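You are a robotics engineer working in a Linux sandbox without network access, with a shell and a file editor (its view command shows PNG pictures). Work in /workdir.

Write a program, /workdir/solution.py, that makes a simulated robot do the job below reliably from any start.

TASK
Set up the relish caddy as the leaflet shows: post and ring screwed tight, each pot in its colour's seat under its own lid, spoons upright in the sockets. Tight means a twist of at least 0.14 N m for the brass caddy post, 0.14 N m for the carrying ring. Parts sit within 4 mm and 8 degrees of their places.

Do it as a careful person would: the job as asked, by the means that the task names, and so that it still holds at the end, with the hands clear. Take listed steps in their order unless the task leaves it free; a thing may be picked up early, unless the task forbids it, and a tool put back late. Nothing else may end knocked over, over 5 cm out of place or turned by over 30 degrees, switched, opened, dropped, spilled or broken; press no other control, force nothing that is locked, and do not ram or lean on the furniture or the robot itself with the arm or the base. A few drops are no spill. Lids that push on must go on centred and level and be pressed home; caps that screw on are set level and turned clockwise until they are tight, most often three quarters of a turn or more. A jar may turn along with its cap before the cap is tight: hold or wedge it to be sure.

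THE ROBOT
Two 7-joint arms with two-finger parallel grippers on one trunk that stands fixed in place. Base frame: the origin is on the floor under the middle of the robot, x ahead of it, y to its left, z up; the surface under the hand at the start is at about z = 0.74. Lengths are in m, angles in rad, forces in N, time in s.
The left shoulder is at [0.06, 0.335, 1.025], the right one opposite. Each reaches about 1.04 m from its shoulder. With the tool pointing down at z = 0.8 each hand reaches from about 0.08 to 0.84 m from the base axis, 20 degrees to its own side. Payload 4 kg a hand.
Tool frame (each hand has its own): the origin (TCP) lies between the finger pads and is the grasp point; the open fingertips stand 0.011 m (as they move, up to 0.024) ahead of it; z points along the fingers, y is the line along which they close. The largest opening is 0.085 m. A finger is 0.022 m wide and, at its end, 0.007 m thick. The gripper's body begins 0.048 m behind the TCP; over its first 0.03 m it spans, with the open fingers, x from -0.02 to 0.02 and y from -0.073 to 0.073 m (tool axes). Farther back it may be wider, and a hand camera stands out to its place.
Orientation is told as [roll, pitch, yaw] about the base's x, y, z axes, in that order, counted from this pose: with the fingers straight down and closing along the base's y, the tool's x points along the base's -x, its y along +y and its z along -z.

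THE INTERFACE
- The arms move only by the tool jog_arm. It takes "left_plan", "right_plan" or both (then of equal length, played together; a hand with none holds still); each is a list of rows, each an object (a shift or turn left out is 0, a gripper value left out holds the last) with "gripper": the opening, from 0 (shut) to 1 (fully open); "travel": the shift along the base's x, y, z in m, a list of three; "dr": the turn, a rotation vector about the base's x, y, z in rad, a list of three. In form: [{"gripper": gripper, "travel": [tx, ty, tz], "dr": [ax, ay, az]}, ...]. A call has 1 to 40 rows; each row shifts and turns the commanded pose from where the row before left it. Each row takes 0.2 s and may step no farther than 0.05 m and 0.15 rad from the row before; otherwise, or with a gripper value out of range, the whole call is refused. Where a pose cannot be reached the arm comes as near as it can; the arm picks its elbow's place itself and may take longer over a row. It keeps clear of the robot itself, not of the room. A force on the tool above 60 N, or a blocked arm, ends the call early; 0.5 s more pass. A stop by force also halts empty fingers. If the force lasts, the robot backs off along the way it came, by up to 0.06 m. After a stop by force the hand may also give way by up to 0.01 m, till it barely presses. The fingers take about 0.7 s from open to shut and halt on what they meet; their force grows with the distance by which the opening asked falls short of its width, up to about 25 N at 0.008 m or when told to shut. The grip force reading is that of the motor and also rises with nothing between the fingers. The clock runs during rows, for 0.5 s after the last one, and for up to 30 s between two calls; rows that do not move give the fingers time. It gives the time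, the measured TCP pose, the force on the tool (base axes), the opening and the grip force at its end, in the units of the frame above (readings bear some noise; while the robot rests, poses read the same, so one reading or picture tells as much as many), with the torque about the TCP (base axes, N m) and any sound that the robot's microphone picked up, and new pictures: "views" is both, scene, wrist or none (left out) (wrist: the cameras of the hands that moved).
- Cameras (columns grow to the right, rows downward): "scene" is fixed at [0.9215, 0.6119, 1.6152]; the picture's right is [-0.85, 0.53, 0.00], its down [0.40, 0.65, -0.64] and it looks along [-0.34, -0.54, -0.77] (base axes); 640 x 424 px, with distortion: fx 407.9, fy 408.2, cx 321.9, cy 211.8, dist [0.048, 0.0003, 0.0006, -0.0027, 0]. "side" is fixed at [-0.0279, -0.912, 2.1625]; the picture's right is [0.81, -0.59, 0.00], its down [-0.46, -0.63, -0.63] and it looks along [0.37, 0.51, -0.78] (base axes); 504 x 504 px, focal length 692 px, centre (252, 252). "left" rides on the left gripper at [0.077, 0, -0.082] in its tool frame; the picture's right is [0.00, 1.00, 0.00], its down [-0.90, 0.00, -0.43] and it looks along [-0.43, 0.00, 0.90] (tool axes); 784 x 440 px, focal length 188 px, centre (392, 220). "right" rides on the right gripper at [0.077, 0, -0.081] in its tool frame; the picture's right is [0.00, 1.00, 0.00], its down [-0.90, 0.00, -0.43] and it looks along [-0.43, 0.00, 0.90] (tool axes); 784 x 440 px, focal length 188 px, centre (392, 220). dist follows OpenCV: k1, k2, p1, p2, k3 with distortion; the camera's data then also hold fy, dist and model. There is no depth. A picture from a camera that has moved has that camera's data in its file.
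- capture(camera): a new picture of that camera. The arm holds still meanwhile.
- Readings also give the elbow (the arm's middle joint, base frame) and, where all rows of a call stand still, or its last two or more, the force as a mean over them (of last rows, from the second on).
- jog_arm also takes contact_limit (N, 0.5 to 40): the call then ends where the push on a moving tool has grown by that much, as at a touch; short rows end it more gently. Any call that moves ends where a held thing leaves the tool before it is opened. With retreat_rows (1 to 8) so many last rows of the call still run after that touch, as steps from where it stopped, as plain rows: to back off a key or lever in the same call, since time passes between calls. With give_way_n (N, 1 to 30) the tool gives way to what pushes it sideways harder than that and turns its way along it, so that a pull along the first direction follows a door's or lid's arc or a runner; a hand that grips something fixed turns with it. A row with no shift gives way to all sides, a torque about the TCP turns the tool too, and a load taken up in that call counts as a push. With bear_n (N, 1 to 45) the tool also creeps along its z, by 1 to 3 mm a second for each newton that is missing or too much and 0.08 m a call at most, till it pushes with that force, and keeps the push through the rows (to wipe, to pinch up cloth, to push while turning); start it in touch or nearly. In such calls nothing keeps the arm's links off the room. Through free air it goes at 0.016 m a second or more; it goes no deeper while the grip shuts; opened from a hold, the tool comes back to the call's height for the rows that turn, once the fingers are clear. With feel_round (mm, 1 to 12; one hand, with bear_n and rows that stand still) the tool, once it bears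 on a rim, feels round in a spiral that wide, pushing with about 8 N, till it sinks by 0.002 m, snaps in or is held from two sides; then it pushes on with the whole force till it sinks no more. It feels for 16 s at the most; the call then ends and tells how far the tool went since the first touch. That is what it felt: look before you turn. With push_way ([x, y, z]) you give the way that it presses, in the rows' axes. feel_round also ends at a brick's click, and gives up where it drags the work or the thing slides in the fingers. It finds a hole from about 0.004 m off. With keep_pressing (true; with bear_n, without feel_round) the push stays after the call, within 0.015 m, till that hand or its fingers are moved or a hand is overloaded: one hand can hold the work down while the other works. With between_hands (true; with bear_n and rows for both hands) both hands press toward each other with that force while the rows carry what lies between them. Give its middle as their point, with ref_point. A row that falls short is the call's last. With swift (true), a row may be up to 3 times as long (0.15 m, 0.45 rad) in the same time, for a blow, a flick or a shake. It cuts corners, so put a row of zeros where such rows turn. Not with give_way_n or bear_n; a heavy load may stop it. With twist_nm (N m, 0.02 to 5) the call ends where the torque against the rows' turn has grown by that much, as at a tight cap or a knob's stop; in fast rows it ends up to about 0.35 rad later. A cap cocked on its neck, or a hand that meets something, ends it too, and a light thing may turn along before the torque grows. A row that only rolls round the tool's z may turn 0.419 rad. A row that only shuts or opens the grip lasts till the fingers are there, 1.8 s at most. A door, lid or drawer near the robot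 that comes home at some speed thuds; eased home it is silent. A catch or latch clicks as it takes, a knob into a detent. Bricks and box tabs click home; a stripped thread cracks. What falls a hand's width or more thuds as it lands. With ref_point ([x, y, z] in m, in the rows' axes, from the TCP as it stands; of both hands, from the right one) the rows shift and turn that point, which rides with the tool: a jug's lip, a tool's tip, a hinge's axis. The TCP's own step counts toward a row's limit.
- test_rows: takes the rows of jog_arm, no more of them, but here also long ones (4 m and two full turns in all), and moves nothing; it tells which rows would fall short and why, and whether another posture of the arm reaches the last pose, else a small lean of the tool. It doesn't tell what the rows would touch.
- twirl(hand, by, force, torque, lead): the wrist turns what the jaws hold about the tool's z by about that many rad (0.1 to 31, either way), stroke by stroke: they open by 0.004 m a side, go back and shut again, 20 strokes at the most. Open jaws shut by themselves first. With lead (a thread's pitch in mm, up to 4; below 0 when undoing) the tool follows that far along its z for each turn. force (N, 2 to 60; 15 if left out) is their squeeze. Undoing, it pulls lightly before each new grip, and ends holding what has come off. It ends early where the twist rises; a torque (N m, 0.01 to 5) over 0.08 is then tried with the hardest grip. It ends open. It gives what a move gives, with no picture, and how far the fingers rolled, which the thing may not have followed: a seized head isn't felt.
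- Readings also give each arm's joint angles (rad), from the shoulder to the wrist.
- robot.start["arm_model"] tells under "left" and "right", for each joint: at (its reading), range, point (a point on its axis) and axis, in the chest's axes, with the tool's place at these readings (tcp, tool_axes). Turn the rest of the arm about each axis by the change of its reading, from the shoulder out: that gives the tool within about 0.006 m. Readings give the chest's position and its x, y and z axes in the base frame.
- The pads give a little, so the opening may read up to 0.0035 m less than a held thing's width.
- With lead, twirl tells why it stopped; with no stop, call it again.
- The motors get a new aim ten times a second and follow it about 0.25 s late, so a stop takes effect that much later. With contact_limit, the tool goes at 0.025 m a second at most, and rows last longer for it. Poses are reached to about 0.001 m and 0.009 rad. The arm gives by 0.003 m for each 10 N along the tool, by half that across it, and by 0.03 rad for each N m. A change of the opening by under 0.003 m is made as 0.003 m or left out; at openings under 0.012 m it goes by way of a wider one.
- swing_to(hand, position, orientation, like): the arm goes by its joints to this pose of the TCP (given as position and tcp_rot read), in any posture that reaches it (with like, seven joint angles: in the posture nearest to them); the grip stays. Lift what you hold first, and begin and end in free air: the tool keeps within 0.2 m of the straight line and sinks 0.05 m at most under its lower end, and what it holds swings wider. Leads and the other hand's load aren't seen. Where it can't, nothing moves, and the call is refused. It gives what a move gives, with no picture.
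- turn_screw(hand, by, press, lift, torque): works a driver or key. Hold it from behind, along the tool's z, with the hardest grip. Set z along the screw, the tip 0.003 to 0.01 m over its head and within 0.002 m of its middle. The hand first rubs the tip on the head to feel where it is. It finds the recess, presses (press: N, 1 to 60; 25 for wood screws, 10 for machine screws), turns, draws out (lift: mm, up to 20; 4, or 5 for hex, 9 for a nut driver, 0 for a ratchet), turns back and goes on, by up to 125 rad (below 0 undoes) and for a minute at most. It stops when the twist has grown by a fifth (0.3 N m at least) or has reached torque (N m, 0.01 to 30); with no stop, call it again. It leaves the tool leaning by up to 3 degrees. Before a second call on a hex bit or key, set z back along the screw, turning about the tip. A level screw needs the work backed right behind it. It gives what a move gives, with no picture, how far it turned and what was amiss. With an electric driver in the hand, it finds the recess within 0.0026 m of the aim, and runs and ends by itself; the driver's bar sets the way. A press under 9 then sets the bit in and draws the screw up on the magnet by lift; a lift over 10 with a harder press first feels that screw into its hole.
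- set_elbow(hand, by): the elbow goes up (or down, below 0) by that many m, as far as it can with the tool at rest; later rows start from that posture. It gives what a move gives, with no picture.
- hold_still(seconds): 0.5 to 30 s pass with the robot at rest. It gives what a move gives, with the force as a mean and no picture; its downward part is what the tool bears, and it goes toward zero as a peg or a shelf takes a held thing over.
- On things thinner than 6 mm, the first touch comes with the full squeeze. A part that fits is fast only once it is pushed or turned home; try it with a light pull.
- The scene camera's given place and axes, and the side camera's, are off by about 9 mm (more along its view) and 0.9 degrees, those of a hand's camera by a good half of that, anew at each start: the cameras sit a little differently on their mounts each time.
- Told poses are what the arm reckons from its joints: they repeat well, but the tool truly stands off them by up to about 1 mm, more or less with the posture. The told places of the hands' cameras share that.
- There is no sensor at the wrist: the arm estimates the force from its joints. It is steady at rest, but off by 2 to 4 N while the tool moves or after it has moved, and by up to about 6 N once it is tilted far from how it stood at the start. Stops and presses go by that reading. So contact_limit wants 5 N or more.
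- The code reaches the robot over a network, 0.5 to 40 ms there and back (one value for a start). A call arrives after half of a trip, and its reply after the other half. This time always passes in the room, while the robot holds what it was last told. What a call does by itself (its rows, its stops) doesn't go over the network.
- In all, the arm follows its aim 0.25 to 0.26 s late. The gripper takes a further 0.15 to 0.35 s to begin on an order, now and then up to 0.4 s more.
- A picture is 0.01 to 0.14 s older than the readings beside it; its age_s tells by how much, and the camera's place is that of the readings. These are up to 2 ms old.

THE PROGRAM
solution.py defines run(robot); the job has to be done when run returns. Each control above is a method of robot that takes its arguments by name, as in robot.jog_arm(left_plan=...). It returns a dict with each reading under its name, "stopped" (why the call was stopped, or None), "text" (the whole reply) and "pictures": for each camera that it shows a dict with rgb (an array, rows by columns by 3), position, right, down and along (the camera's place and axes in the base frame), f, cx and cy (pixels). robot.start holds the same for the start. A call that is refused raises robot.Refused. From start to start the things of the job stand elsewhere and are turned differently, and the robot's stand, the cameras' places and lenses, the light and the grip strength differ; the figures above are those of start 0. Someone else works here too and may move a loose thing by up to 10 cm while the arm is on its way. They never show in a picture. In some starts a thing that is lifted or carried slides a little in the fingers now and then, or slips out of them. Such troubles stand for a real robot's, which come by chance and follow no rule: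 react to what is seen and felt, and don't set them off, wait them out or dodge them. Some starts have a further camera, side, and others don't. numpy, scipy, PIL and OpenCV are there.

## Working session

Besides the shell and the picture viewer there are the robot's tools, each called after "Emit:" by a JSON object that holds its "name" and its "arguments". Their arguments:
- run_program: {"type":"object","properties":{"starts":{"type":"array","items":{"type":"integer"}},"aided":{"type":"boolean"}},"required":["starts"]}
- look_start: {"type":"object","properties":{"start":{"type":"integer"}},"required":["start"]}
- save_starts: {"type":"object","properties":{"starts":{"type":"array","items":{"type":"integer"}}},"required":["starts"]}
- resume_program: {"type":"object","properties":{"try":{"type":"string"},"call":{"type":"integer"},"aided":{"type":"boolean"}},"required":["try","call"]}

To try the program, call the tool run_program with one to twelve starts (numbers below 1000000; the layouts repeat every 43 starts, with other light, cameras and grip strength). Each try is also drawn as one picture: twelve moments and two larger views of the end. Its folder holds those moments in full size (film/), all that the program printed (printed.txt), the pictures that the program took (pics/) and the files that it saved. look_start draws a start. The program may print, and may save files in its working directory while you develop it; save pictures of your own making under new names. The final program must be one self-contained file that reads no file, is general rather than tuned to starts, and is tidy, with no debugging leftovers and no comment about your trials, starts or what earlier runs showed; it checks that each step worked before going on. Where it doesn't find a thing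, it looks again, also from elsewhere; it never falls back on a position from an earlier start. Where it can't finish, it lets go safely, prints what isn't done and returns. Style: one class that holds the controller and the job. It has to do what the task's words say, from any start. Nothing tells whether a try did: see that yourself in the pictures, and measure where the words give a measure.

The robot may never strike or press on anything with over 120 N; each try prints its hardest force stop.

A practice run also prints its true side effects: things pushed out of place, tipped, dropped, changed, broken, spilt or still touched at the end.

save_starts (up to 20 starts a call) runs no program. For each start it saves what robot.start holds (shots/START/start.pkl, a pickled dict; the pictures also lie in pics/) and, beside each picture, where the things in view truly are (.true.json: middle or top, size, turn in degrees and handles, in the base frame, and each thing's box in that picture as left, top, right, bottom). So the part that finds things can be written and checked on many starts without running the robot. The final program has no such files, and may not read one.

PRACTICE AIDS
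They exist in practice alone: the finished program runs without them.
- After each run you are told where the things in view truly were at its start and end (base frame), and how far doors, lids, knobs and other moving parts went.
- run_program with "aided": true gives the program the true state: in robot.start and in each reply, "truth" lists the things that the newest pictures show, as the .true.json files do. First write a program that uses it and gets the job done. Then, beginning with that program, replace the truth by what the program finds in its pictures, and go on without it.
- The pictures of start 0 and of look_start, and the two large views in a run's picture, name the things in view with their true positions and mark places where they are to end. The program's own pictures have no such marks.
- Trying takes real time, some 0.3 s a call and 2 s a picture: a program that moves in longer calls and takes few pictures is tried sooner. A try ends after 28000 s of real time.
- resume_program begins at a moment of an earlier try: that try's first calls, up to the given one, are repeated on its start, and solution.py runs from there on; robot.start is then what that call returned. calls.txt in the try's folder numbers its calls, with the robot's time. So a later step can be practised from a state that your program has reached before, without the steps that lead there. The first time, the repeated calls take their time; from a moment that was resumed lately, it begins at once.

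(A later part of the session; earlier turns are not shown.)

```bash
        for side in (0.0, -0.08, 0.08):
            missing = [spoon for spoon in self.spoons if spoon.p is None]
            while missing and self.seek(views, missing[0], middle[:2] + [0.06, 0], (0.09, 0.2)):
                missing.pop(0)
            if not missing:
                return
            views = [self.look_from('right', middle + [0.07, side + y, 0.15], attitude(0, 30)) for y in (-0.06, 0.06)]

    def find_again(self, hand, part, view):
        """Finds a part that is no longer where it was: in the view at hand, from higher up, then anywhere."""
        last = part.p
        if self.seek([view], part, last[:2], (0.12, 0.12)):
            return
        tilt = 15 if hand == 'right' else 0
        views = []
        for side in (-0.05, 0.05):
            place, R = at_height(last + [0.03, side, 0], 0.97), attitude(20 if hand == 'left' else 0, tilt)
            while not within_reach(hand, place, R):
                place[:2] += 0.02 * (SHOULDER[hand] - place)[:2]
            views.append(self.look_from(hand, place, R))
        if not self.seek(views, part, last[:2], (0.16, 0.16)):
            self.survey(hand, [part], [])

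    def check_neighbours(self, view, part):
        """Notices loose parts nearby that have been moved."""
        for other in self.known(part):
            if not other.mounted and np.linalg.norm(other.p - part.p) < 0.2:
                score = support([view], other, self.known())
                if score.share > 0.7 and score.tint < 0.6:
                    self.seek([view], other, other.p[:2], (0.12, 0.12))

    def measure_load(self, hand, view):
        """Measures how the held part sits between the fingers, in case it has slid."""
        load, (p, R) = self.load[hand], self.pose(hand)
        part = load.part
        slack = [0.002, 0.001, 0.0007, 0.004, 0.01, 0.03 * bool(part.kind.period)]
        match = self.best_match(part, [view], [(part.p, part.R)], np.zeros((1, 3)), slack, 1, about=(p, R))
        seen = self.adopt(part, match)
        load.p, load.R = (part.p - p) @ R, R.T @ part.R
        return seen

    # Handling

    def choose_grasp(self, part):
        """The heading and lean at which the hand can take the part with room to spare."""
        sort, hand = part.kind, part.kind.hand
        own = bearing(part.R[:, 0])
        if sort is RING:
            yaws = [(own - 30) % 180 + 30]
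        elif sort is TURNTABLE:
            yaws = [(own - 15) % 90 + 15]
        elif hand == 'left':
            yaws = [30, 60, 90, 120, 150, 180]
        else:
            yaws = [0, 10, -10, 20, -20, 30, -30, 45, -45, 60, -60, 75, -75]
        options = []
        for tilt in (sort.tilt, 15, 30) if sort is FOOT else (sort.tilt,):
            for yaw in yaws:
                p, R = grasp_pose(part, yaw, tilt)
                if within_reach(hand, p + 0.02 * UP, R):
                    gap, _ = self.clearance(hand, [(p + z * UP, R) for z in (0, 0.012, 0.025)], sort.width + sort.play, [part])
                    options.append((min(gap, 0.004), -len(options), yaw, tilt))
        if not options:
            raise RuntimeError(f'the {part.name} is out of reach')
        return max(options)[2:]

    def holding(self, hand, part):
        return abs(self.opening(hand) - part.kind.width) < 0.0035

    def pick(self, part):
        """Takes hold of a standing part, looking again above it and with the fingers round it."""
        sort, hand = part.kind, part.kind.hand
        hover = UP * (sort.top - sort.spot + sort.depth + 0.022)
        for _ in range(6):
            yaw, tilt = self.choose_grasp(part)
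            planned, R = grasp_pose(part, yaw, tilt)
            self.travel(hand, planned + hover, R, sort.width + sort.play)
            view = self.look(hand)
            if not self.track([view], part):
                self.find_again(hand, part, view)
                continue
            self.check_neighbours(view, part)
            p, R = grasp_pose(part, *self.choose_grasp(part))
            if np.linalg.norm(p - planned) > 0.01 or abs(yaw_of(hand, R) - yaw) > 8:
                continue
            self.move(hand, p + hover - 0.01 * UP, R)
            if self.move(hand, p, R, 0.005, contact_limit=9) and self.track([self.look(hand)], part, 0.003):
                q, _ = grasp_pose(part, yaw_of(hand, R), tilt)
                if np.linalg.norm(q - p) < 0.005:
                    self.move(hand, q, R)
                    self.grip(hand, 0)
                    if self.holding(hand, part):
                        p, R = self.pose(hand)
                        self.load[hand] = Record(part=part, p=(part.p - p) @ R * [1, 0, 1], R=R.T @ part.R)
                        return
                    self.grip(hand, sort.width + sort.play)
            self.shift(hand, hover, step=0.015)
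        raise RuntimeError(f'could not take hold of the {part.name}')

    def release(self, hand):
        """Opens the fingers and draws them back along their own line."""
        sort = self.load[hand].part.kind
        self.load[hand] = None
        self.grip(hand, sort.width + sort.play)
        self.shift(hand, -self.aim[hand][1][:, 2] * (sort.top - sort.spot + sort.depth + 0.015), step=0.015)

    def carrying_pose(self, hand, base, yaw):
        """The tool's pose at which the held part stands upright with its base at the given point."""
        load = self.load[hand]
        R = self.aim[hand][1]
        R = righting(R @ load.R[:, 2]) @ R
        R = spin(yaw - yaw_of(hand, R)) @ R
        return base - R @ load.p, R

    def place_of(self, part):
        """Where the base of a part belongs, by the latest measure of what carries it."""
        if part.kind is LID:
            p = self.pots[[lid.name for lid in self.lids].index(part.name)].p
        elif part.kind in (POT, SPOON):
            p = self.turntable.p + self.turntable.R @ part.berth
        else:
            p = (self.foot if part is self.turntable else self.turntable if part is self.post else self.post).p
        return at_height(p, TABLE + part.kind.seat)

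    def measure_place(self, hand, part, view):
        if part is self.turntable:
            return True
        if not self.track([view], self.turntable):
            if not self.seek([view], self.turntable, self.turntable.p[:2], (0.12, 0.12)):
                return False
        if part is self.ring:
            return self.track([view], self.post, 0.002)
        if part.kind is LID:
            return self.track([view], self.pots[[lid.name for lid in self.lids].index(part.name)], 0.002)
        return True

    def set_in(self, part, yaw):
        """Lines the held part up over its place and lowers it. Tells whether it went all the way in."""
        sort, hand = part.kind, part.kind.hand
        for attempt in range(5):
            planned, R = self.carrying_pose(hand, self.place_of(part) + (sort.lead + 0.014) * UP, yaw)
            self.travel(hand, planned, R)
            if not self.holding(hand, part):
                return False
            view = self.look(hand)
            self.measure_load(hand, view)
            self.measure_place(hand, part, view)
            mouth = self.place_of(part) + (sort.lead + 0.004) * UP
            p, R = self.carrying_pose(hand, mouth, yaw)
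            if np.linalg.norm((p - planned)[:2]) > 0.006:
                continue
            self.move(hand, p, R, 0.01)
            for _ in range(3):
                error = (mouth - part.p) * [1, 1, 0]
                if np.linalg.norm(error) < 0.0004:
                    break
                self.shift(hand, 0.6 * error)
            self.shift(hand, -(sort.lead + 0.008) * UP, step=0.003, contact_limit=7)
            if self.holding(hand, part) and part.p[2] < TABLE + sort.seat + 0.0028:
                part.p, part.mounted = at_height(part.p, TABLE + sort.seat), True
                return True
            self.move(hand, planned + 0.004 * UP, step=0.01)
        return False

    def install(self, part, yaw):
        """Picks a part and sets it in its place; the hand still holds it afterwards."""
        hand = part.kind.hand
        for _ in range(3):
            self.pick(part)
            if part.kind is SPOON:
                part.shape = spoon_model()
            self.shift(hand, 0.03 * UP, step=0.01)
            if self.set_in(part, yaw):
                return
            if self.holding(hand, part):
                raise RuntimeError(f'the {part.name} does not go into its place')
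            self.load[hand] = None
            self.find_again(hand, part, self.look(hand))
        raise RuntimeError(f'the {part.name} keeps slipping from the fingers')

    def confirm(self, part):
        """Checks by eye that a released part stands in its place."""
        hand = part.kind.hand
        view = self.look(hand)
        self.track([view], self.turntable)
        expected = part.p
        if not self.track([view], part, 0.003) or np.linalg.norm(part.p - expected) > 0.004:
            raise RuntimeError(f'the {part.name} is not seen in its place')
        part.done = True

    # The stand

    def settle_foot(self):
        """Measures the foot from above, and draws it nearer if the ring could not be turned over it."""
        foot = self.foot
        for _ in range(4):
            tilt = 0 if within_reach('left', at_height(foot.p, 0.86), attitude(0)) else 15
            view = self.look_from('left', at_height(foot.p, 0.86), attitude(40, tilt))
            if not self.track([view], foot):
                self.find_again('left', foot, view)
                continue
            goal = foot.p.copy()
            while not within_reach('left', at_height(goal, 0.955), attitude(0)):
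                goal[0] -= 0.002
            if goal[0] == foot.p[0]:
                foot.mounted = foot.done = True
                return
            self.pick(foot)
            self.shift('left', 0.004 * UP)
            self.shift('left', (goal - foot.p) * [1, 1, 0] - [0.004, 0, 0], step=0.005)
            self.shift('left', -0.007 * UP, step=0.002, contact_limit=12)
            foot.p = at_height(foot.p, TABLE)
            self.release('left')
        raise RuntimeError('the foot could not be set within reach')

    def tight(self, part):
        """Tries the thread with the twist asked for. The fingers end open."""
        self.load['left'] = None
        reply = self.robot.twirl(hand='left', by=0.8, force=40, torque=TWIST, lead=1e3 * PITCH)
        self.note('left', reply, True)
        return 'rose to the torque' in reply['text']

    def screw(self, part):
        """Turns the held part down its thread, stroke by stroke, till it is tight."""
        sort, hand = part.kind, 'left'
        axis, turned = part.p.copy(), 0.0
        while turned < 360 * (THREAD_TURNS + 3):
            (p, R), yaw = self.aim[hand], yaw_of(hand, self.aim[hand][1])
            stroke = yaw - 50
            if turned < 360 * THREAD_TURNS - 5:
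                stroke = min(stroke, 360 * THREAD_TURNS - turned)
            angles = np.linspace(0, stroke, int(stroke / 8.3) + 2)[1:]
            poses = [(axis + spin(-a) @ (p - axis) - UP * PITCH * a / 360, spin(-a) @ R) for a in angles]
            free = self.follow(hand, poses, twist_nm=0.4)
            turned += yaw - yaw_of(hand, self.aim[hand][1])
            axis[2] = TABLE + sort.seat - PITCH * min(turned / 360, THREAD_TURNS)
            if (turned > 360 * THREAD_TURNS - 5 or not free) and self.tight(part):
                part.p = at_height(axis, TABLE + sort.seat - PITCH * THREAD_TURNS)
                part.R = spin(yaw_of(hand, self.aim[hand][1]))
                self.load[hand] = Record(part=part)
                return
            self.load[hand] = None
            self.grip(hand, 0.056 if sort is RING else 0.038)
            part.p = axis.copy()
            back = 290 - (290 - yaw_of(hand, self.aim[hand][1])) % sort.period if sort.period else 290
            self.move(hand, *grasp_pose(part, back, 0))
            self.grip(hand, 0)
            if not self.holding(hand, part):
                break
        raise RuntimeError(f'the {part.name} does not get tight')

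    def build_stand(self):
        self.settle_foot()
        self.install(self.turntable, 40)
        self.release('left')
        self.confirm(self.turntable)
        for part in self.post, self.ring:
            self.install(part, 290)
            self.screw(part)
            self.release('left')
            self.confirm(part)
        self.rest('left')

    # The load

    def front(self):
        """The heading at which the right hand works best on the turntable."""
        return bearing(self.turntable.p - SHOULDER['right']) - 15

    def facing(self, berth):
        """The heading from a place on the turntable toward its middle."""
        return self.front() + wrap(bearing(-self.turntable.R @ berth) - self.front())

    def cage_pose(self, heading, z):
        R = attitude((heading + self.front()) / 2, 30)
        return at_height(self.turntable.p, z) - SOCKET_RADIUS * way(heading) - R[:, 2] * (reach_of_tips(0.018) - 0.004), R

    def empty_sockets(self):
        berths = [SOCKET_RADIUS * way(90 * k) for k in range(4)]
        return [berth for berth in berths if not any(s.mounted and np.allclose(s.berth, berth) for s in self.spoons)]

    def watch_turntable(self):
        """Measures the turntable from the front."""
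        view = self.look_from('right', at_height(self.turntable.p, 0.885) - 0.075 * way(self.front()), attitude(self.front(), 20))
        if not self.track([view], self.turntable):
            self.find_again('right', self.turntable, view)

    def present(self, berth, heading, tolerance):
        """Turns the turntable, by an empty socket between the fingers, till a place on it faces the heading."""
        hand, low = 'right', TABLE + 0.043
        for _ in range(5):
            needed = wrap(heading - self.facing(berth))
            if abs(needed) < tolerance:
                return
            front = self.front()
            start = min((self.facing(socket) for socket in self.empty_sockets()),
                        key=lambda a: abs(a + np.clip(needed, -100, 100) / 2 - front))
            end = np.clip(start + needed, front - 55, front + 55)
            self.travel(hand, *self.cage_pose(start, low + 0.045), 0.026)
            if self.move(hand, *self.cage_pose(start, low), 0.005, contact_limit=8):
                self.grip(hand, 0.018)
                self.follow(hand, [self.cage_pose(a, low) for a in np.linspace(start, end, int(abs(end - start) / 6) + 2)[1:]])
                self.grip(hand, 0.026)
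                moved = Record(p=self.turntable.p, R=spin(end - start) @ self.turntable.R, score=Record(merit=1.0))
                self.adopt(self.turntable, moved)
            self.shift(hand, -0.06 * self.aim[hand][1][:, 2], step=0.015)
            self.watch_turntable()
        raise RuntimeError('the turntable does not turn as it should')

    def load_caddy(self):
        self.watch_turntable()
        for group in self.pots, self.lids:
            for _ in group:
                part = min((p for p in group if not p.done), key=lambda p: abs(self.facing(p.berth) - self.front() + 10))
                self.present(part.berth, self.front(), 12)
                self.install(part, self.facing(part.berth))
                self.release('right')
                self.confirm(part)
        for spoon in sorted(self.spoons, key=lambda s: s.p[1]):
            heading = self.front() + 45
            spoon.berth = min(self.empty_sockets(), key=lambda berth: (heading + 20 - self.facing(berth)) % 360)
            self.present(spoon.berth, heading, 10)
            self.install(spoon, self.front() + 20)
            self.release('right')
            self.confirm(spoon)

    def run(self):
        try:
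            for hand in SHOULDER:
                self.take_up_posture(hand)
            self.rest('left')
            views = self.get_to_know('right', self.pots + self.lids, self.pots + self.lids, [
                ([0, 0, 0.145], -170, 0), ([0, 0, 0.145], -85, 0), ([0, 0, 0.145], 0, 0),
                ([0.03, 0, 0.12], 25, 30), ([0.11, -0.06, 0.15], 0, 30), ([0.11, 0.06, 0.15], 0, 30)])
            self.find_spoons(views[-2:])
            self.rest('right')
            self.get_to_know('left', self.parts[:4], [self.turntable], [
                ([0, 0, 0.135], 280, 0), ([0, 0, 0.135], 195, 0), ([0, 0, 0.135], 110, 0), ([0.03, -0.08, 0.145], 25, 0)])
            self.build_stand()
            self.load_caddy()
        except (RuntimeError, self.robot.Refused) as trouble:
            print('Stopped:', trouble)
            print('Not done:', ', '.join(part.name for part in self.parts if not part.done))
            return
        self.rest('right')
        print('The caddy is set up.')


def run(robot):
    RelishCaddy(robot).run()
E
cat > tmp/devblock.py <<'E'


# ---- practice-only logging ----
import pickle, time, traceback
TRUE = {'foot': 'caddy foot', 'turntable': 'caddy turntable', 'post': 'brass caddy post', 'ring': 'carrying ring'}
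def tname(n): return TRUE.get(n) or ('relish spoon' if 'spoon' in n else n.replace(' pot', ' relish pot').replace(' lid', ' pot lid'))
def r1(v): return '[' + ' '.join('%.1f' % x for x in v) + ']'
class Spy:
    def __init__(s, robot): s.r = robot; s.start = robot.start; s.Refused = robot.Refused; s.n = 0; s.truth = robot.start.get('truth'); s.pic = None; s.hook = None
    def __getattr__(s, k):
        def call(**kw):
            s.n += 1
            out = getattr(s.r, k)(**kw)
            if k == 'capture': s.truth = out.get('truth'); s.pic = out['pictures'][kw['camera']]
            elif k != 'test_rows':
                t = ' | '.join(l for l in out['text'].split('\n') if l and not l.startswith(('left_', 'right_', 'chest', 'time_s')) and 'joints allow' not in l and 'changed by as much' not in l)
                if t: print('   |', s.n, k, t[:260])
            return out
        return call
class Dev(RelishCaddy):
    shots = []
    def err(s, part):
        T = [t for t in s.robot.truth or [] if t['name'] == tname(part.name)]
        if not T or part.p is None: return ''
        c = part.p + part.R[:, 2] * part.kind.top / 2
        t = min(T, key=lambda t: np.linalg.norm(c - t['centre']))
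        e = ' err' + r1((c - t['centre']) * 1000)
        tl = np.degrees(np.arccos(min(1, part.R[2, 2])))
        if t['tilt'] or tl > .5: e += ' tilt %.1f/true %s' % (tl, t['tilt'])
        if part.kind.period: e += ' dyaw %.1f' % wrap(bearing(part.R[:, 0]) - t['yaw'], part.kind.period)
        return e
    def say(s, *a): print('%d %.0fs' % (s.robot.n, s.now['time_s']), *a, flush=True)
    def look(s, hand):
        v = super().look(hand); pic = dict(s.robot.pic); pic['rgb'] = cv2.imencode('.png', pic['rgb'])[1]
        s.shots.append(dict(n=s.robot.n, pic=pic, hand=hand, tcp=v.p, opening=s.opening(hand), mount=dict(vars(s.mounts[hand])), truth=s.robot.truth,
                            parts=[(p.name, p.p, p.R, p.mounted) for p in s.parts]))
        return v
    def adopt(s, part, match):
        old = part.p; ok = super().adopt(part, match); sc = match.score
        if hasattr(sc, 'edges'):
            d = '' if old is None else ' d%.1f' % (1000 * np.linalg.norm(match.p - old))
            s.say('    ', traceback.extract_stack()[-2].name, part.name, 'ok' if ok else 'NOT', '%.2f/%.2f/%.2f' % (sc.edges, sc.tint, sc.share) + d + s.err(part))
        elif not ok: s.say('     NOTHING', part.name)
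        return ok
    def calibrate(s, hand, parts, views):
        ok = super().calibrate(hand, parts, views); m = s.mounts[hand]
        s.say('calibrate', hand, ok, r1((m.p - MOUNT_PLACE) * 1000), np.round(np.degrees(rotation_vector(m.R @ MOUNT_AXES.T)), 2), s.err(parts[1])); return ok
    def follow(s, hand, poses, opening=None, **lim):
        ok = super().follow(hand, poses, opening, **lim); L = s.load[hand]
        if 'contact_limit' in lim and (L or not ok): s.say('  lower', 'free' if ok else 'stop', L and r1((L.part.p - s.place_of(L.part)) * 1000), 'F', s.now[hand + '_wrist_force'], 'o', s.opening(hand))
        elif not ok: s.say('  SHORT', hand, r1((poses[-1][0] - s.pose(hand)[0]) * 1000), s.now[hand + '_joint angles'], 'o', s.opening(hand))
        return ok
def _trace(name):
    f = getattr(RelishCaddy, name)
    def g(s, *a, **k):
        s.say(name, *[x.name for x in a if hasattr(x, 'name')]); return f(s, *a, **k)
    setattr(Dev, name, g)
for _n in TRACED: _trace(_n)
def run(robot):
    t0 = time.time(); job = Dev(Spy(robot))
    try: job.run()
    except Exception: traceback.print_exc(file=__import__('sys').stdout)
    pickle.dump(job.shots, open('shots.pkl', 'wb')); print('real', round(time.time() - t0), 'cpu', round(time.process_time()))
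E
cat > tmp/build.py <<'E'
import sys
d='/workdir/tmp/'
s=open(d+'vis.py').read().rstrip()+'\n\n\n'+open(d+'job.py').read()
open(d+'clean.py','w').write(s)
if 'dev' in sys.argv:
    import re
    names=[n for n in 'pick set_in screw find_again present confirm settle_foot recover stand_up put_down inspect'.split() if 'def %s('%n in s]
    s+='\nTRACED=%r'%names+open(d+'devblock.py').read()
open('/workdir/solution.py','w').write(s)
E
python3 tmp/build.py dev; python3 -m pyflakes tmp/clean.py 2>&1 | head; python3 -c "import solution"
```

```text
python3.13: No module named pyflakes
```

```bash
cd /workdir; ls; ls tmp; wc -l tmp/vis.py tmp/job.py tmp/devblock.py solution.py
```

```text
pics
runs
shots
solution.py
start0
tmp
a.png
b.png
base.py
build.py
c.png
clean.py
col.py
d.png
devblock.py
dv.py
exp011.py
f1.py
f2.py
f3.py
geo.py
job.py
models.py
p.pkl
sheet.py
t1.py
t2.py
t3.py
t4.py
truth.py
vis.py
   410 tmp/vis.py
   658 tmp/job.py
    63 tmp/devblock.py
  1134 solution.py
  2265 total
```

```bash
cd /workdir; cat tmp/vis.py
```

```text
from types import SimpleNamespace as Record

import cv2
import numpy as np
from scipy.spatial.transform import Rotation

UP = np.array([0.0, 0.0, 1.0])
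TABLE = 0.740
TRAY = 0.744
SEAT_RADIUS = 0.060
SOCKET_RADIUS = 0.084
COLOURS = ('yellow', 'blue', 'red', 'green')
MOUNT_PLACE = np.array([0.077, 0.0, -0.081])
MOUNT_AXES = Rotation.from_euler('zyx', [90, -25.36, 0], degrees=True).as_matrix()


def turn(vector):
    return Rotation.from_rotvec(vector).as_matrix()


def spin(degrees):
    return turn(UP * np.radians(degrees))


def way(degrees):
    return spin(degrees)[:, 0]


def reach_of_tips(opening):
    """How far the fingertips stand ahead of the TCP."""
    return 0.024 - 0.0572 + np.sqrt(0.0572 ** 2 - (opening / 2 - 0.005) ** 2)


def cone(z0, r0, z1, r1, marks=0, at=(0, 0, 0), flat=1.0):
    """A solid piece round an upright axis; marks is the number of samples on each outline."""
    return np.diag([1.0, flat, z1 - z0]), np.add(at, UP * z0), r0, r1, marks


def rod(a, b, radius):
    """A round piece from a to b in the x-z plane."""
    along = np.subtract(b, a)
    across = np.cross([0, 1, 0], along) / np.linalg.norm(along)
    return np.c_[across, [0, 1, 0], along], np.array(a), radius, radius, 1


def circle(z, radius, count=None, at=(0, 0, 0)):
    count = count or int(np.clip(radius * 1.3, 8, 56))
    angle = np.arange(count) * 2 * np.pi / count
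    return np.c_[radius * np.cos(angle), radius * np.sin(angle), np.full(count, z)] + at


def model(cones, rims, tints):
    """Packs a part's solid pieces, sharp rims and coloured spots, given in mm."""
    frame, origin, r0, r1, marks = (np.array(column) for column in zip(*cones))
    return Record(
        frame=frame * 1e-3, inverse=np.linalg.inv(frame * 1e-3), origin=origin * 1e-3, r0=r0, r1=r1,
        marked=np.repeat(np.arange(len(cones)), marks),
        share=np.concatenate([(np.arange(n) + 0.5) / max(n, 1) for n in marks]),
        rim=np.vstack(rims) * 1e-3,
        rim_way=np.vstack([np.roll(rim, -1, 0) - np.roll(rim, 1, 0) for rim in rims]),
        tints=[(name, np.array(spots) * 1e-3) for name, spots in tints])


def foot_model():
    return model(
        [cone(0, 68.5, 7.7, 69.6), cone(7.7, 69, 13.5, 24), cone(13.5, 24, 20.3, 22), cone(20.3, 6.6, 55.5, 6.6, 10),
         cone(55.5, 2.4, 66, 2.4, 4)],
        [circle(0, 68.5), circle(7.7, 69.6), circle(20.3, 22, 12), circle(55.5, 6.6)],
        [('grey', np.vstack([circle(8, 60, 12), circle(10, 36, 6)]))])


def turntable_model():
    cones = [cone(0, 97.4, 7.7, 97.7), cone(7.7, 14, 35, 14, 4)]
    rims = [circle(0.5, 97.4), circle(7.7, 97.7), circle(35, 14), circle(35, 7)]
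    tints = []
    for k, colour in enumerate(COLOURS):
        seat, socket = 1e3 * SEAT_RADIUS * way(45 + 90 * k), 1e3 * SOCKET_RADIUS * way(90 * k)
        cones += [cone(7.7, 29, 17.6, 29.6, at=seat), cone(7.7, 7, 29.7, 7, 4, socket)]
        rims += [circle(8, 29, 24, seat), circle(17.6, 29.6, 24, seat), circle(17.6, 26.1, 16, seat),
                 circle(29.7, 7, 10, socket), circle(29.7, 3.8, 8, socket)]
        tints.append((colour, circle(16, 17, 5, seat)))
    return model(cones, rims, tints)


def post_model():
    return model(
        [cone(0, 10, 14.7, 10, 4), cone(14.7, 5.2, 57.8, 5.2, 10), cone(57.8, 13, 71.5, 13, 5),
         cone(71.5, 5.3, 84.7, 5.3, 3), cone(84.7, 2.5, 94, 2.5, 3)],
        [circle(0.7, 10), circle(14.7, 10), circle(57.8, 13), circle(71.5, 13), circle(84.7, 5.3)],
        [('yellow', np.vstack([circle(7, 6, 4), circle(63, 8, 4), np.outer([25, 35, 45, 78], UP)]))])


def ring_model():
    loop = circle(0, 19.1, 24)[:, [0, 2, 1]] + 33.8 * UP
    return model(
        [cone(0, 7.8, 13, 7.8, 4)] + [rod(a, b, 2.8) for a, b in zip(loop, np.roll(loop, -1, 0))],
        [circle(0.4, 7.8), circle(13, 7.8)],
        [('yellow', np.vstack([circle(6, 4, 4), loop[::2]]))])


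def pot_model(colour):
    return model(
        [cone(0, 24, 2.3, 25), cone(2.3, 25.3, 45, 24.9, 9), cone(45, 24.9, 55, 23.2)],
        [circle(2.3, 25), circle(55, 23.2), circle(55, 18.8)],
        [(colour, np.vstack([circle(54, 21, 10), circle(10, 10, 3)]))])


def lid_model(colour):
    return model(
        [cone(0, 18.5, 6.6, 18.5), cone(6.6, 24.8, 10, 24.7), cone(10, 24.7, 15, 7), cone(15, 7, 20, 7),
         cone(20, 8.8, 28, 8.8, 3), cone(28, 8.8, 29.6, 7.7)],
        [circle(6.6, 24.8), circle(10, 24.7), circle(29.6, 7.7)],
        [(colour, np.vstack([circle(10, 19, 10), circle(25, 4, 3)]))])


def spoon_model(buried=0.0):
    """A spoon whose handle is out of sight up to the given height."""
    angle = np.linspace(0.1, np.pi - 0.1, 9)
    bowl = np.c_[83 - 14.5 * np.cos(angle), 10.5 * np.sin(angle)]
    return model(
        [cone(buried, 2.9, 68, 2.9, int(68 - buried) // 3)]
        + [cone(*a, *b, 2, flat=1 / 3) for a, b in zip(bowl, bowl[1:])],
        [circle(buried + 0.3, 2.9, 12)],
        [('grey', np.outer([78, 83, 88], UP))])


def outline(shape, eye):
    """Points and tangents of the edges that an eye would see, all in the part's frame."""
    k = shape.marked
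    local = np.einsum('nij,nj->ni', shape.inverse[k], eye - shape.origin[k])
    slope = shape.r1[k] - shape.r0[k]
    cosine = (shape.r0[k] + slope * local[:, 2]) / np.hypot(local[:, 0], local[:, 1]).clip(1e-6)
    seen = np.abs(cosine) < 0.95
    points, tangents = [shape.rim], [shape.rim_way]
    for side in (-1, 1):
        angle = np.arctan2(local[:, 1], local[:, 0]) + side * np.arccos(cosine.clip(-1, 1))
        out = np.c_[np.cos(angle), np.sin(angle), 0 * angle]
        point = out * (shape.r0[k] + slope * shape.share)[:, None] + np.outer(shape.share, UP)
        points.append((np.einsum('nij,nj->ni', shape.frame[k], point) + shape.origin[k])[seen])
        tangents.append(np.einsum('nij,nj->ni', shape.frame[k], out * slope[:, None] + UP)[seen])
    tangents = np.vstack(tangents)
    return np.vstack(points), tangents / np.linalg.norm(tangents, axis=1, keepdims=True)


def hidden(points, eye, part):
    """Which points the part hides from the eye."""
    shape = part.shape
    start = np.einsum('nij,mnj->mni', shape.inverse, ((points - part.p) @ part.R)[:, None] - shape.origin)
    ray = np.einsum('nij,nj->ni', shape.inverse, (eye - part.p) @ part.R - shape.origin) - start
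    skin = 2e-4 * np.linalg.norm(shape.inverse[:, 2], axis=1)
    ends = (np.stack([skin, 1 - skin])[:, None] - start[..., 2]) / (ray[..., 2] + 1e-12)
    first, last = ends.min(0).clip(0, 1), ends.max(0).clip(0, 1)
    nearest = -(start[..., :2] * ray[..., :2]).sum(2) / (ray[..., :2] ** 2).sum(2).clip(1e-12)
    inside = np.zeros(first.shape, bool)
    for t in (first, last, nearest.clip(first, last)):
        q = start + ray * t[..., None]
        inside |= np.hypot(q[..., 0], q[..., 1]) < shape.r0 + (shape.r1 - shape.r0) * q[..., 2] - 0.35
    return (inside & (first < last)).any(1)


def finger_hulls(opening):
    """Corner points of convex pieces that enclose the fingers, in the tool's frame."""
    tip, half = reach_of_tips(opening), opening / 2
    levels = [(tip, 0.011, half, half + 0.007), (tip - 0.035, 0.012, half, half + 0.012),
              (tip - 0.045, 0.019, half - 0.002, half + 0.029), (-0.078, 0.020, 0.004, 0.058 + 0.35 * half)]
    return [np.array([[x, side * y, z] for z, wide, inner, outer in pair for x in (-wide, wide) for y in (inner, outer)])
            for side in (-1, 1) for pair in zip(levels, levels[1:])]


def ramp(value, low, high):
    return np.clip((value - low) / (high - low), 0, 1)


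def tint_maps(image):
    """Likelihood of each paint at each pixel; the green table top serves as the colour reference."""
    log = np.log(cv2.GaussianBlur(image, (0, 0), 0.9) + 3)
    chroma = log[..., [0, 2]] - log[..., 1:2]
    upper = chroma[:240:3, ::3].reshape(-1, 2)
    upper = upper[upper[:, 0] < -0.05]
    centre = np.array([-0.2, -0.17])
    for radius in (0.25, 0.12, 0.06, 0.06):
        near = upper[np.linalg.norm(upper - centre, axis=1) < radius]
        centre = np.median(near, 0) if len(near) > 500 else centre
    red, blue = np.moveaxis(chroma - centre - [0.22, 0.08], 2, 0)
    hue, depth = np.degrees(np.arctan2(blue, red)), np.hypot(red, blue)

    def paint(middle, spread, least):
        return ramp(np.abs(hue - middle), spread + 15, spread) * ramp(depth, least, least + 0.15)

    return {'red': paint(-8, 17, 0.25), 'yellow': paint(-72, 15, 0.28), 'blue': paint(118, 30, 0.15),
            'green': paint(-128, 15, 0.27), 'grey': ramp(depth, 0.24, 0.12) * ramp(red, -0.16, -0.08)}


def edge_maps(image):
    """Strength of edges for each of eight directions of their normal."""
    dx, dy = (cv2.Scharr(image, -1, *order) / 32 for order in ((1, 0), (0, 1)))
    xx, xy, yy = (cv2.GaussianBlur((a * b).sum(2), (0, 0), 0.6) for a, b in ((dx, dx), (dx, dy), (dy, dy)))
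    size = np.sqrt(xx + yy) + 1e-3
    strength = size ** 2 / (size ** 2 + 4.5 ** 2)
    maps = []
    for angle in np.arange(8) * np.pi / 8:
        c, s = float(np.cos(angle)), float(np.sin(angle))
        maps.append(strength * ((c * c * xx + 2 * c * s * xy + s * s * yy) / size ** 2) ** 3)
    return np.array(maps, np.float32)


def camera(view):
    """Place and axes of a view's camera, with the present calibration of its mount."""
    return view.p + view.R @ view.mount.p, view.R @ view.mount.R


def project(view, points):
    eye, axes = camera(view)
    q = (points - eye) @ axes
    return q[..., :2] / q[..., 2:].clip(0.01) * view.f + view.centre


def make_view(picture, tcp, opening, mount):
    image = cv2.GaussianBlur(picture['rgb'].astype(np.float32), (0, 0), 0.6)
    axes = Rotation.from_matrix(np.c_[picture['right'], picture['down'], picture['along']]).as_matrix()
    view = Record(p=tcp, R=axes @ MOUNT_AXES.T, mount=mount, f=picture['f'], image=image,
                  centre=np.array([picture['cx'], picture['cy']]), tints=tint_maps(image), edges=edge_maps(image))
    view.soft_edges = np.array([cv2.GaussianBlur(cv2.dilate(edges, np.ones((3, 3))), (0, 0), 0.8) for edges in view.edges])
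    blind = np.zeros(image.shape[:2], np.uint8)
    for hull in finger_hulls(opening):
        cv2.fillConvexPoly(blind, cv2.convexHull(np.int32(np.round(project(view, view.p + hull @ view.R.T)))), 1)
    blind[355:] = blind[:1] = blind[:, :1] = blind[:, -1:] = 1
    view.blind = cv2.dilate(blind, np.ones((mount.margin,) * 2, np.uint8)) > 0
    return view


def cells(view, pixels):
    """Row and column of the pixels; those outside the picture fall on its blind border."""
    rows, columns = view.blind.shape
    return (pixels[..., 1] + 0.5).astype(int).clip(0, rows - 1), (pixels[..., 0] + 0.5).astype(int).clip(0, columns - 1)


def visible_edges(view, part, others=()):
    """The part's edge points that should show: in its own frame, as pixels, and their normals."""
    eye = camera(view)[0]
    local, tangents = outline(part.shape, (eye - part.p) @ part.R)
    points = part.p + local @ part.R.T
    keep = ~hidden(points, eye, part)
    for other in others:
        if other is not part:
            keep[keep] = ~hidden(points[keep], eye, other)
    pixels = project(view, points[keep])
    along = project(view, points[keep] + 1e-4 * tangents[keep] @ part.R.T) - pixels
    along /= np.linalg.norm(along, axis=1, keepdims=True).clip(1e-9)
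    return local[keep], pixels, np.c_[along[:, 1], -along[:, 0]]


def direction_bins(normals):
    return np.round(np.arctan2(normals[:, 1], normals[:, 0]) * 8 / np.pi).astype(int) % 8


def nearest_edges(view, pixels, normals, width):
    """Offset along each normal to the likeliest edge within width pixels, and that edge's contrast."""
    steps = np.arange(-width - 1, width + 1.01, 0.25)
    line = pixels[:, None] + normals[:, None] * steps[:, None]
    profile = sum(cv2.remap(view.image, np.float32(line + side * normals[:, None, ::-1] * [-1, 1]), None,
                            cv2.INTER_CUBIC, borderMode=cv2.BORDER_REPLICATE) for side in (-0.7, 0, 0.7)) / 3
    slope, steps = np.linalg.norm(profile[:, 4:] - profile[:, :-4], axis=2), steps[2:-2]
    peak = (slope[:, 1:-1] >= slope[:, 2:]) & (slope[:, 1:-1] > slope[:, :-2])
    merit = peak * np.sqrt(slope[:, 1:-1]) * np.exp(-(steps[1:-1] / width) ** 2)
    best = merit.argmax(1) + 1
    before, top, after = (slope[np.arange(len(best)), best + k] for k in (-1, 0, 1))
    offset = steps[best] + 0.125 * (before - after) / np.minimum(before - 2 * top + after, -1e-6)
    return np.where(peak.any(1), offset, 0), top * peak.any(1)


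def edge_equations(view, part, seed, others, width, axes, pivot):
    """Misfit of the edges found near the seed's, with its change by the part's and the mount's pose."""
    local, pixels, normals = visible_edges(view, seed, others)
    shown = ~view.blind[cells(view, pixels)]
    if not shown.any():
        return np.zeros(0), np.zeros(0), np.zeros((0, 6)), np.zeros((0, 6))
    local, pixels, normals = local[shown], pixels[shown], normals[shown]
    offset, contrast = nearest_edges(view, pixels, normals, width)
    points = part.p + local @ part.R.T
    misfit = ((project(view, points) - pixels) * normals).sum(1) - offset
    eye, frame = camera(view)
    q = (points - eye) @ frame
    slope = np.c_[normals, -(normals * q[:, :2]).sum(1) / q[:, 2]] * view.f / q[:, 2:] @ frame.T
    return (misfit, ramp(contrast, 3, 15), np.c_[slope @ axes, np.cross(points - pivot, slope) @ axes],
            -np.c_[slope @ view.R, np.cross(points - eye, slope) @ view.R])


def fit(parts, views, slack, others=(), widths=(4, 3, 2, 1.5, 1.5), about=None, mount_slack=(0,) * 6, seeds=None):
    """Moves the parts, and the camera's mount if it has slack, till their edges lie on those seen.

    slack is the expected error along and round the base's axes, or those of the pose `about`.
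    seeds holds, for each view, copies of the parts as they appear in that view alone.
    """
    sigma = np.r_[np.tile(slack, len(parts)), mount_slack]
    total = np.zeros(len(sigma))
    mount = views[0].mount
    axes = about[1] if about else np.eye(3)
    for width in widths:
        misfits, weights, slopes = [], [], []
        for v, view in enumerate(views):
            for k, part in enumerate(parts):
                seed = seeds[v][k] if seeds else part
                if seed is None:
                    continue
                misfit, weight, by_part, by_mount = edge_equations(
                    view, part, seed, () if seeds else others, width, axes, about[0] if about else part.p)
                slope = np.zeros((len(misfit), len(sigma)))
                slope[:, 6 * k:6 * k + 6], slope[:, -6:] = by_part, by_mount
                misfits.append(misfit), weights.append(weight), slopes.append(slope * sigma)
        misfit, weight, slope = np.concatenate(misfits), np.concatenate(weights), np.vstack(slopes)
        step = np.zeros(len(sigma))
        for scale in ((30, 3, 1, 0.5) if seeds else (width, width / 3, width / 5, width / 5)):
            trust = weight / (1 + ((misfit + slope @ step) / scale) ** 2)
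            step = -np.linalg.solve(slope.T * trust @ slope + np.eye(len(sigma)), slope.T @ (trust * misfit) + total)
        total, seeds = total + step, None
        moves = (step * sigma).reshape(-1, 2, 3)
        for part, (shift, twist) in zip(parts, moves):
            pivot, rotation = about[0] if about else part.p, turn(axes @ twist)
            part.p, part.R = pivot + rotation @ (part.p - pivot) + axes @ shift, rotation @ part.R
        mount.p, mount.R = mount.p + moves[-1, 0], turn(moves[-1, 1]) @ mount.R


def tint_score(view, part, shifts):
    """How well the part's colours show for each shift of it, and the share of its spots in view."""
    score, count, total = np.zeros(len(shifts)), np.zeros(len(shifts)), 0
    for name, spots in part.shape.tints:
        where = cells(view, project(view, part.p + spots @ part.R.T + shifts[:, None]))
        shown = ~view.blind[where]
        score += (view.tints[name][where] * shown).sum(1)
        count += shown.sum(1)
        total += len(spots)
    return (score + 0.4) / (count + 0.5), count / total


def rough_score(views, part, shifts):
    """A tolerant measure of how well edges and colours agree with the views, for each shift of the part."""
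    score, weight = np.zeros(len(shifts)), np.zeros(len(shifts))
    for view in views:
        local, _, normals = visible_edges(view, part)
        every = slice(None, None, len(local) // 100 + 1)
        where = cells(view, project(view, part.p + local[every] @ part.R.T + shifts[:, None]))
        shown = ~view.blind[where]
        strength = (view.soft_edges[(direction_bins(normals[every]), *where)] * shown).mean(1)
        score += strength * (0.3 + tint_score(view, part, shifts)[0])
        weight += shown.mean(1)
    return score / (weight + 0.3)


def support(views, part, others=()):
    """How much of the part's edges and colours the views confirm, and the largest share of it in view."""
    sums, most = np.zeros(3), 0.0
    for view in views:
        _, pixels, normals = visible_edges(view, part, others)
        shown = ~view.blind[cells(view, pixels)]
        if shown.sum() < 8:
            continue
        share = shown.sum() / len(visible_edges(view, part)[0])
        pixels, normals = pixels[shown], normals[shown]
        offset, _ = nearest_edges(view, pixels, normals, 1.5)
        strength = view.edges[(direction_bins(normals), *cells(view, pixels + normals * offset[:, None]))]
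        edges = np.mean(strength * ramp(np.abs(offset), 1.6, 0.6))
        sums += share * np.array([edges, tint_score(view, part, np.zeros((1, 3)))[0][0], 1])
        most = max(most, share)
    edges, tint = sums[:2] / max(sums[2], 1e-6)
    return Record(edges=edges, tint=tint, share=most, merit=edges * ramp(tint, -0.1, 0.7) * ramp(most, 0.05, 0.3))


def lattice(half, step, first=(1, 0, 0), second=(0, 1, 0)):
    """Shifts on a square grid in the plane of two directions."""
    ticks = np.arange(-round(half / step), round(half / step) + 1) * step
    return (ticks[:, None, None] * np.array(first) + ticks[:, None] * np.array(second)).reshape(-1, 3)


def candidates(shape, views, poses, shifts, count):
    """The likeliest distinct poses of a part, among the given poses with each of the shifts."""
    found = []
    for p, R in poses:
        part = Record(shape=shape, p=p, R=R)
        tints, shares = np.array([tint_score(view, part, shifts[::3]) for view in views]).transpose(1, 0, 2)
        if ((tints * shares).sum(0) / shares.sum(0).clip(0.3)).max() > 0.3 or len(poses) == 1:
            score = rough_score(views, part, shifts)
            found.append((score.max(), p + shifts[score.argmax()], R))
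    chosen = []
    for _, p, R in sorted(found, key=lambda entry: -entry[0]):
        if len(chosen) < count and all(np.linalg.norm(p - c.p) > 0.006 or np.abs(R - c.R).max() > 0.2 for c in chosen):
            chosen.append(Record(shape=shape, p=p, R=R))
    return chosen


def distance(points, part):
    """The least distance from the points to the part."""
    shape = part.shape
    q = np.einsum('nij,mnj->mni', shape.inverse, ((points - part.p) @ part.R)[:, None] - shape.origin)
    radial = 1e-3 * (np.hypot(q[..., 0], q[..., 1]) - shape.r0 - (shape.r1 - shape.r0) * q[..., 2].clip(0, 1))
    axial = np.maximum(-q[..., 2], q[..., 2] - 1) * np.linalg.norm(shape.frame[:, :, 2], axis=1)
    return (np.hypot(radial.clip(0), axial.clip(0)) + np.maximum(radial, axial).clip(None, 0)).min()


def hand_points(opening):
    """Points on the fingers, the gripper's body and the camera, in the tool's frame."""
    points = []
    for hull in finger_hulls(opening):
        corners = hull.reshape(2, 2, 2, 3)
        corners = np.concatenate([corners, corners.mean(1, keepdims=True)], 1)
        points += [(corners[0] + t * (corners[1] - corners[0])).reshape(-1, 3) for t in np.linspace(0, 1, 5)]
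    points += [circle(z, 0.045, 12) for z in (-0.085, -0.12, -0.16)]
    points += [MOUNT_PLACE + [x, y, z] for x in (-0.02, 0.015) for y in (-0.025, 0, 0.025) for z in (-0.025, 0.005)]
    points.append([[x, y, -0.048] for x in (-0.02, 0.02) for y in (-0.02, 0, 0.02)])
    return np.vstack(points)
```

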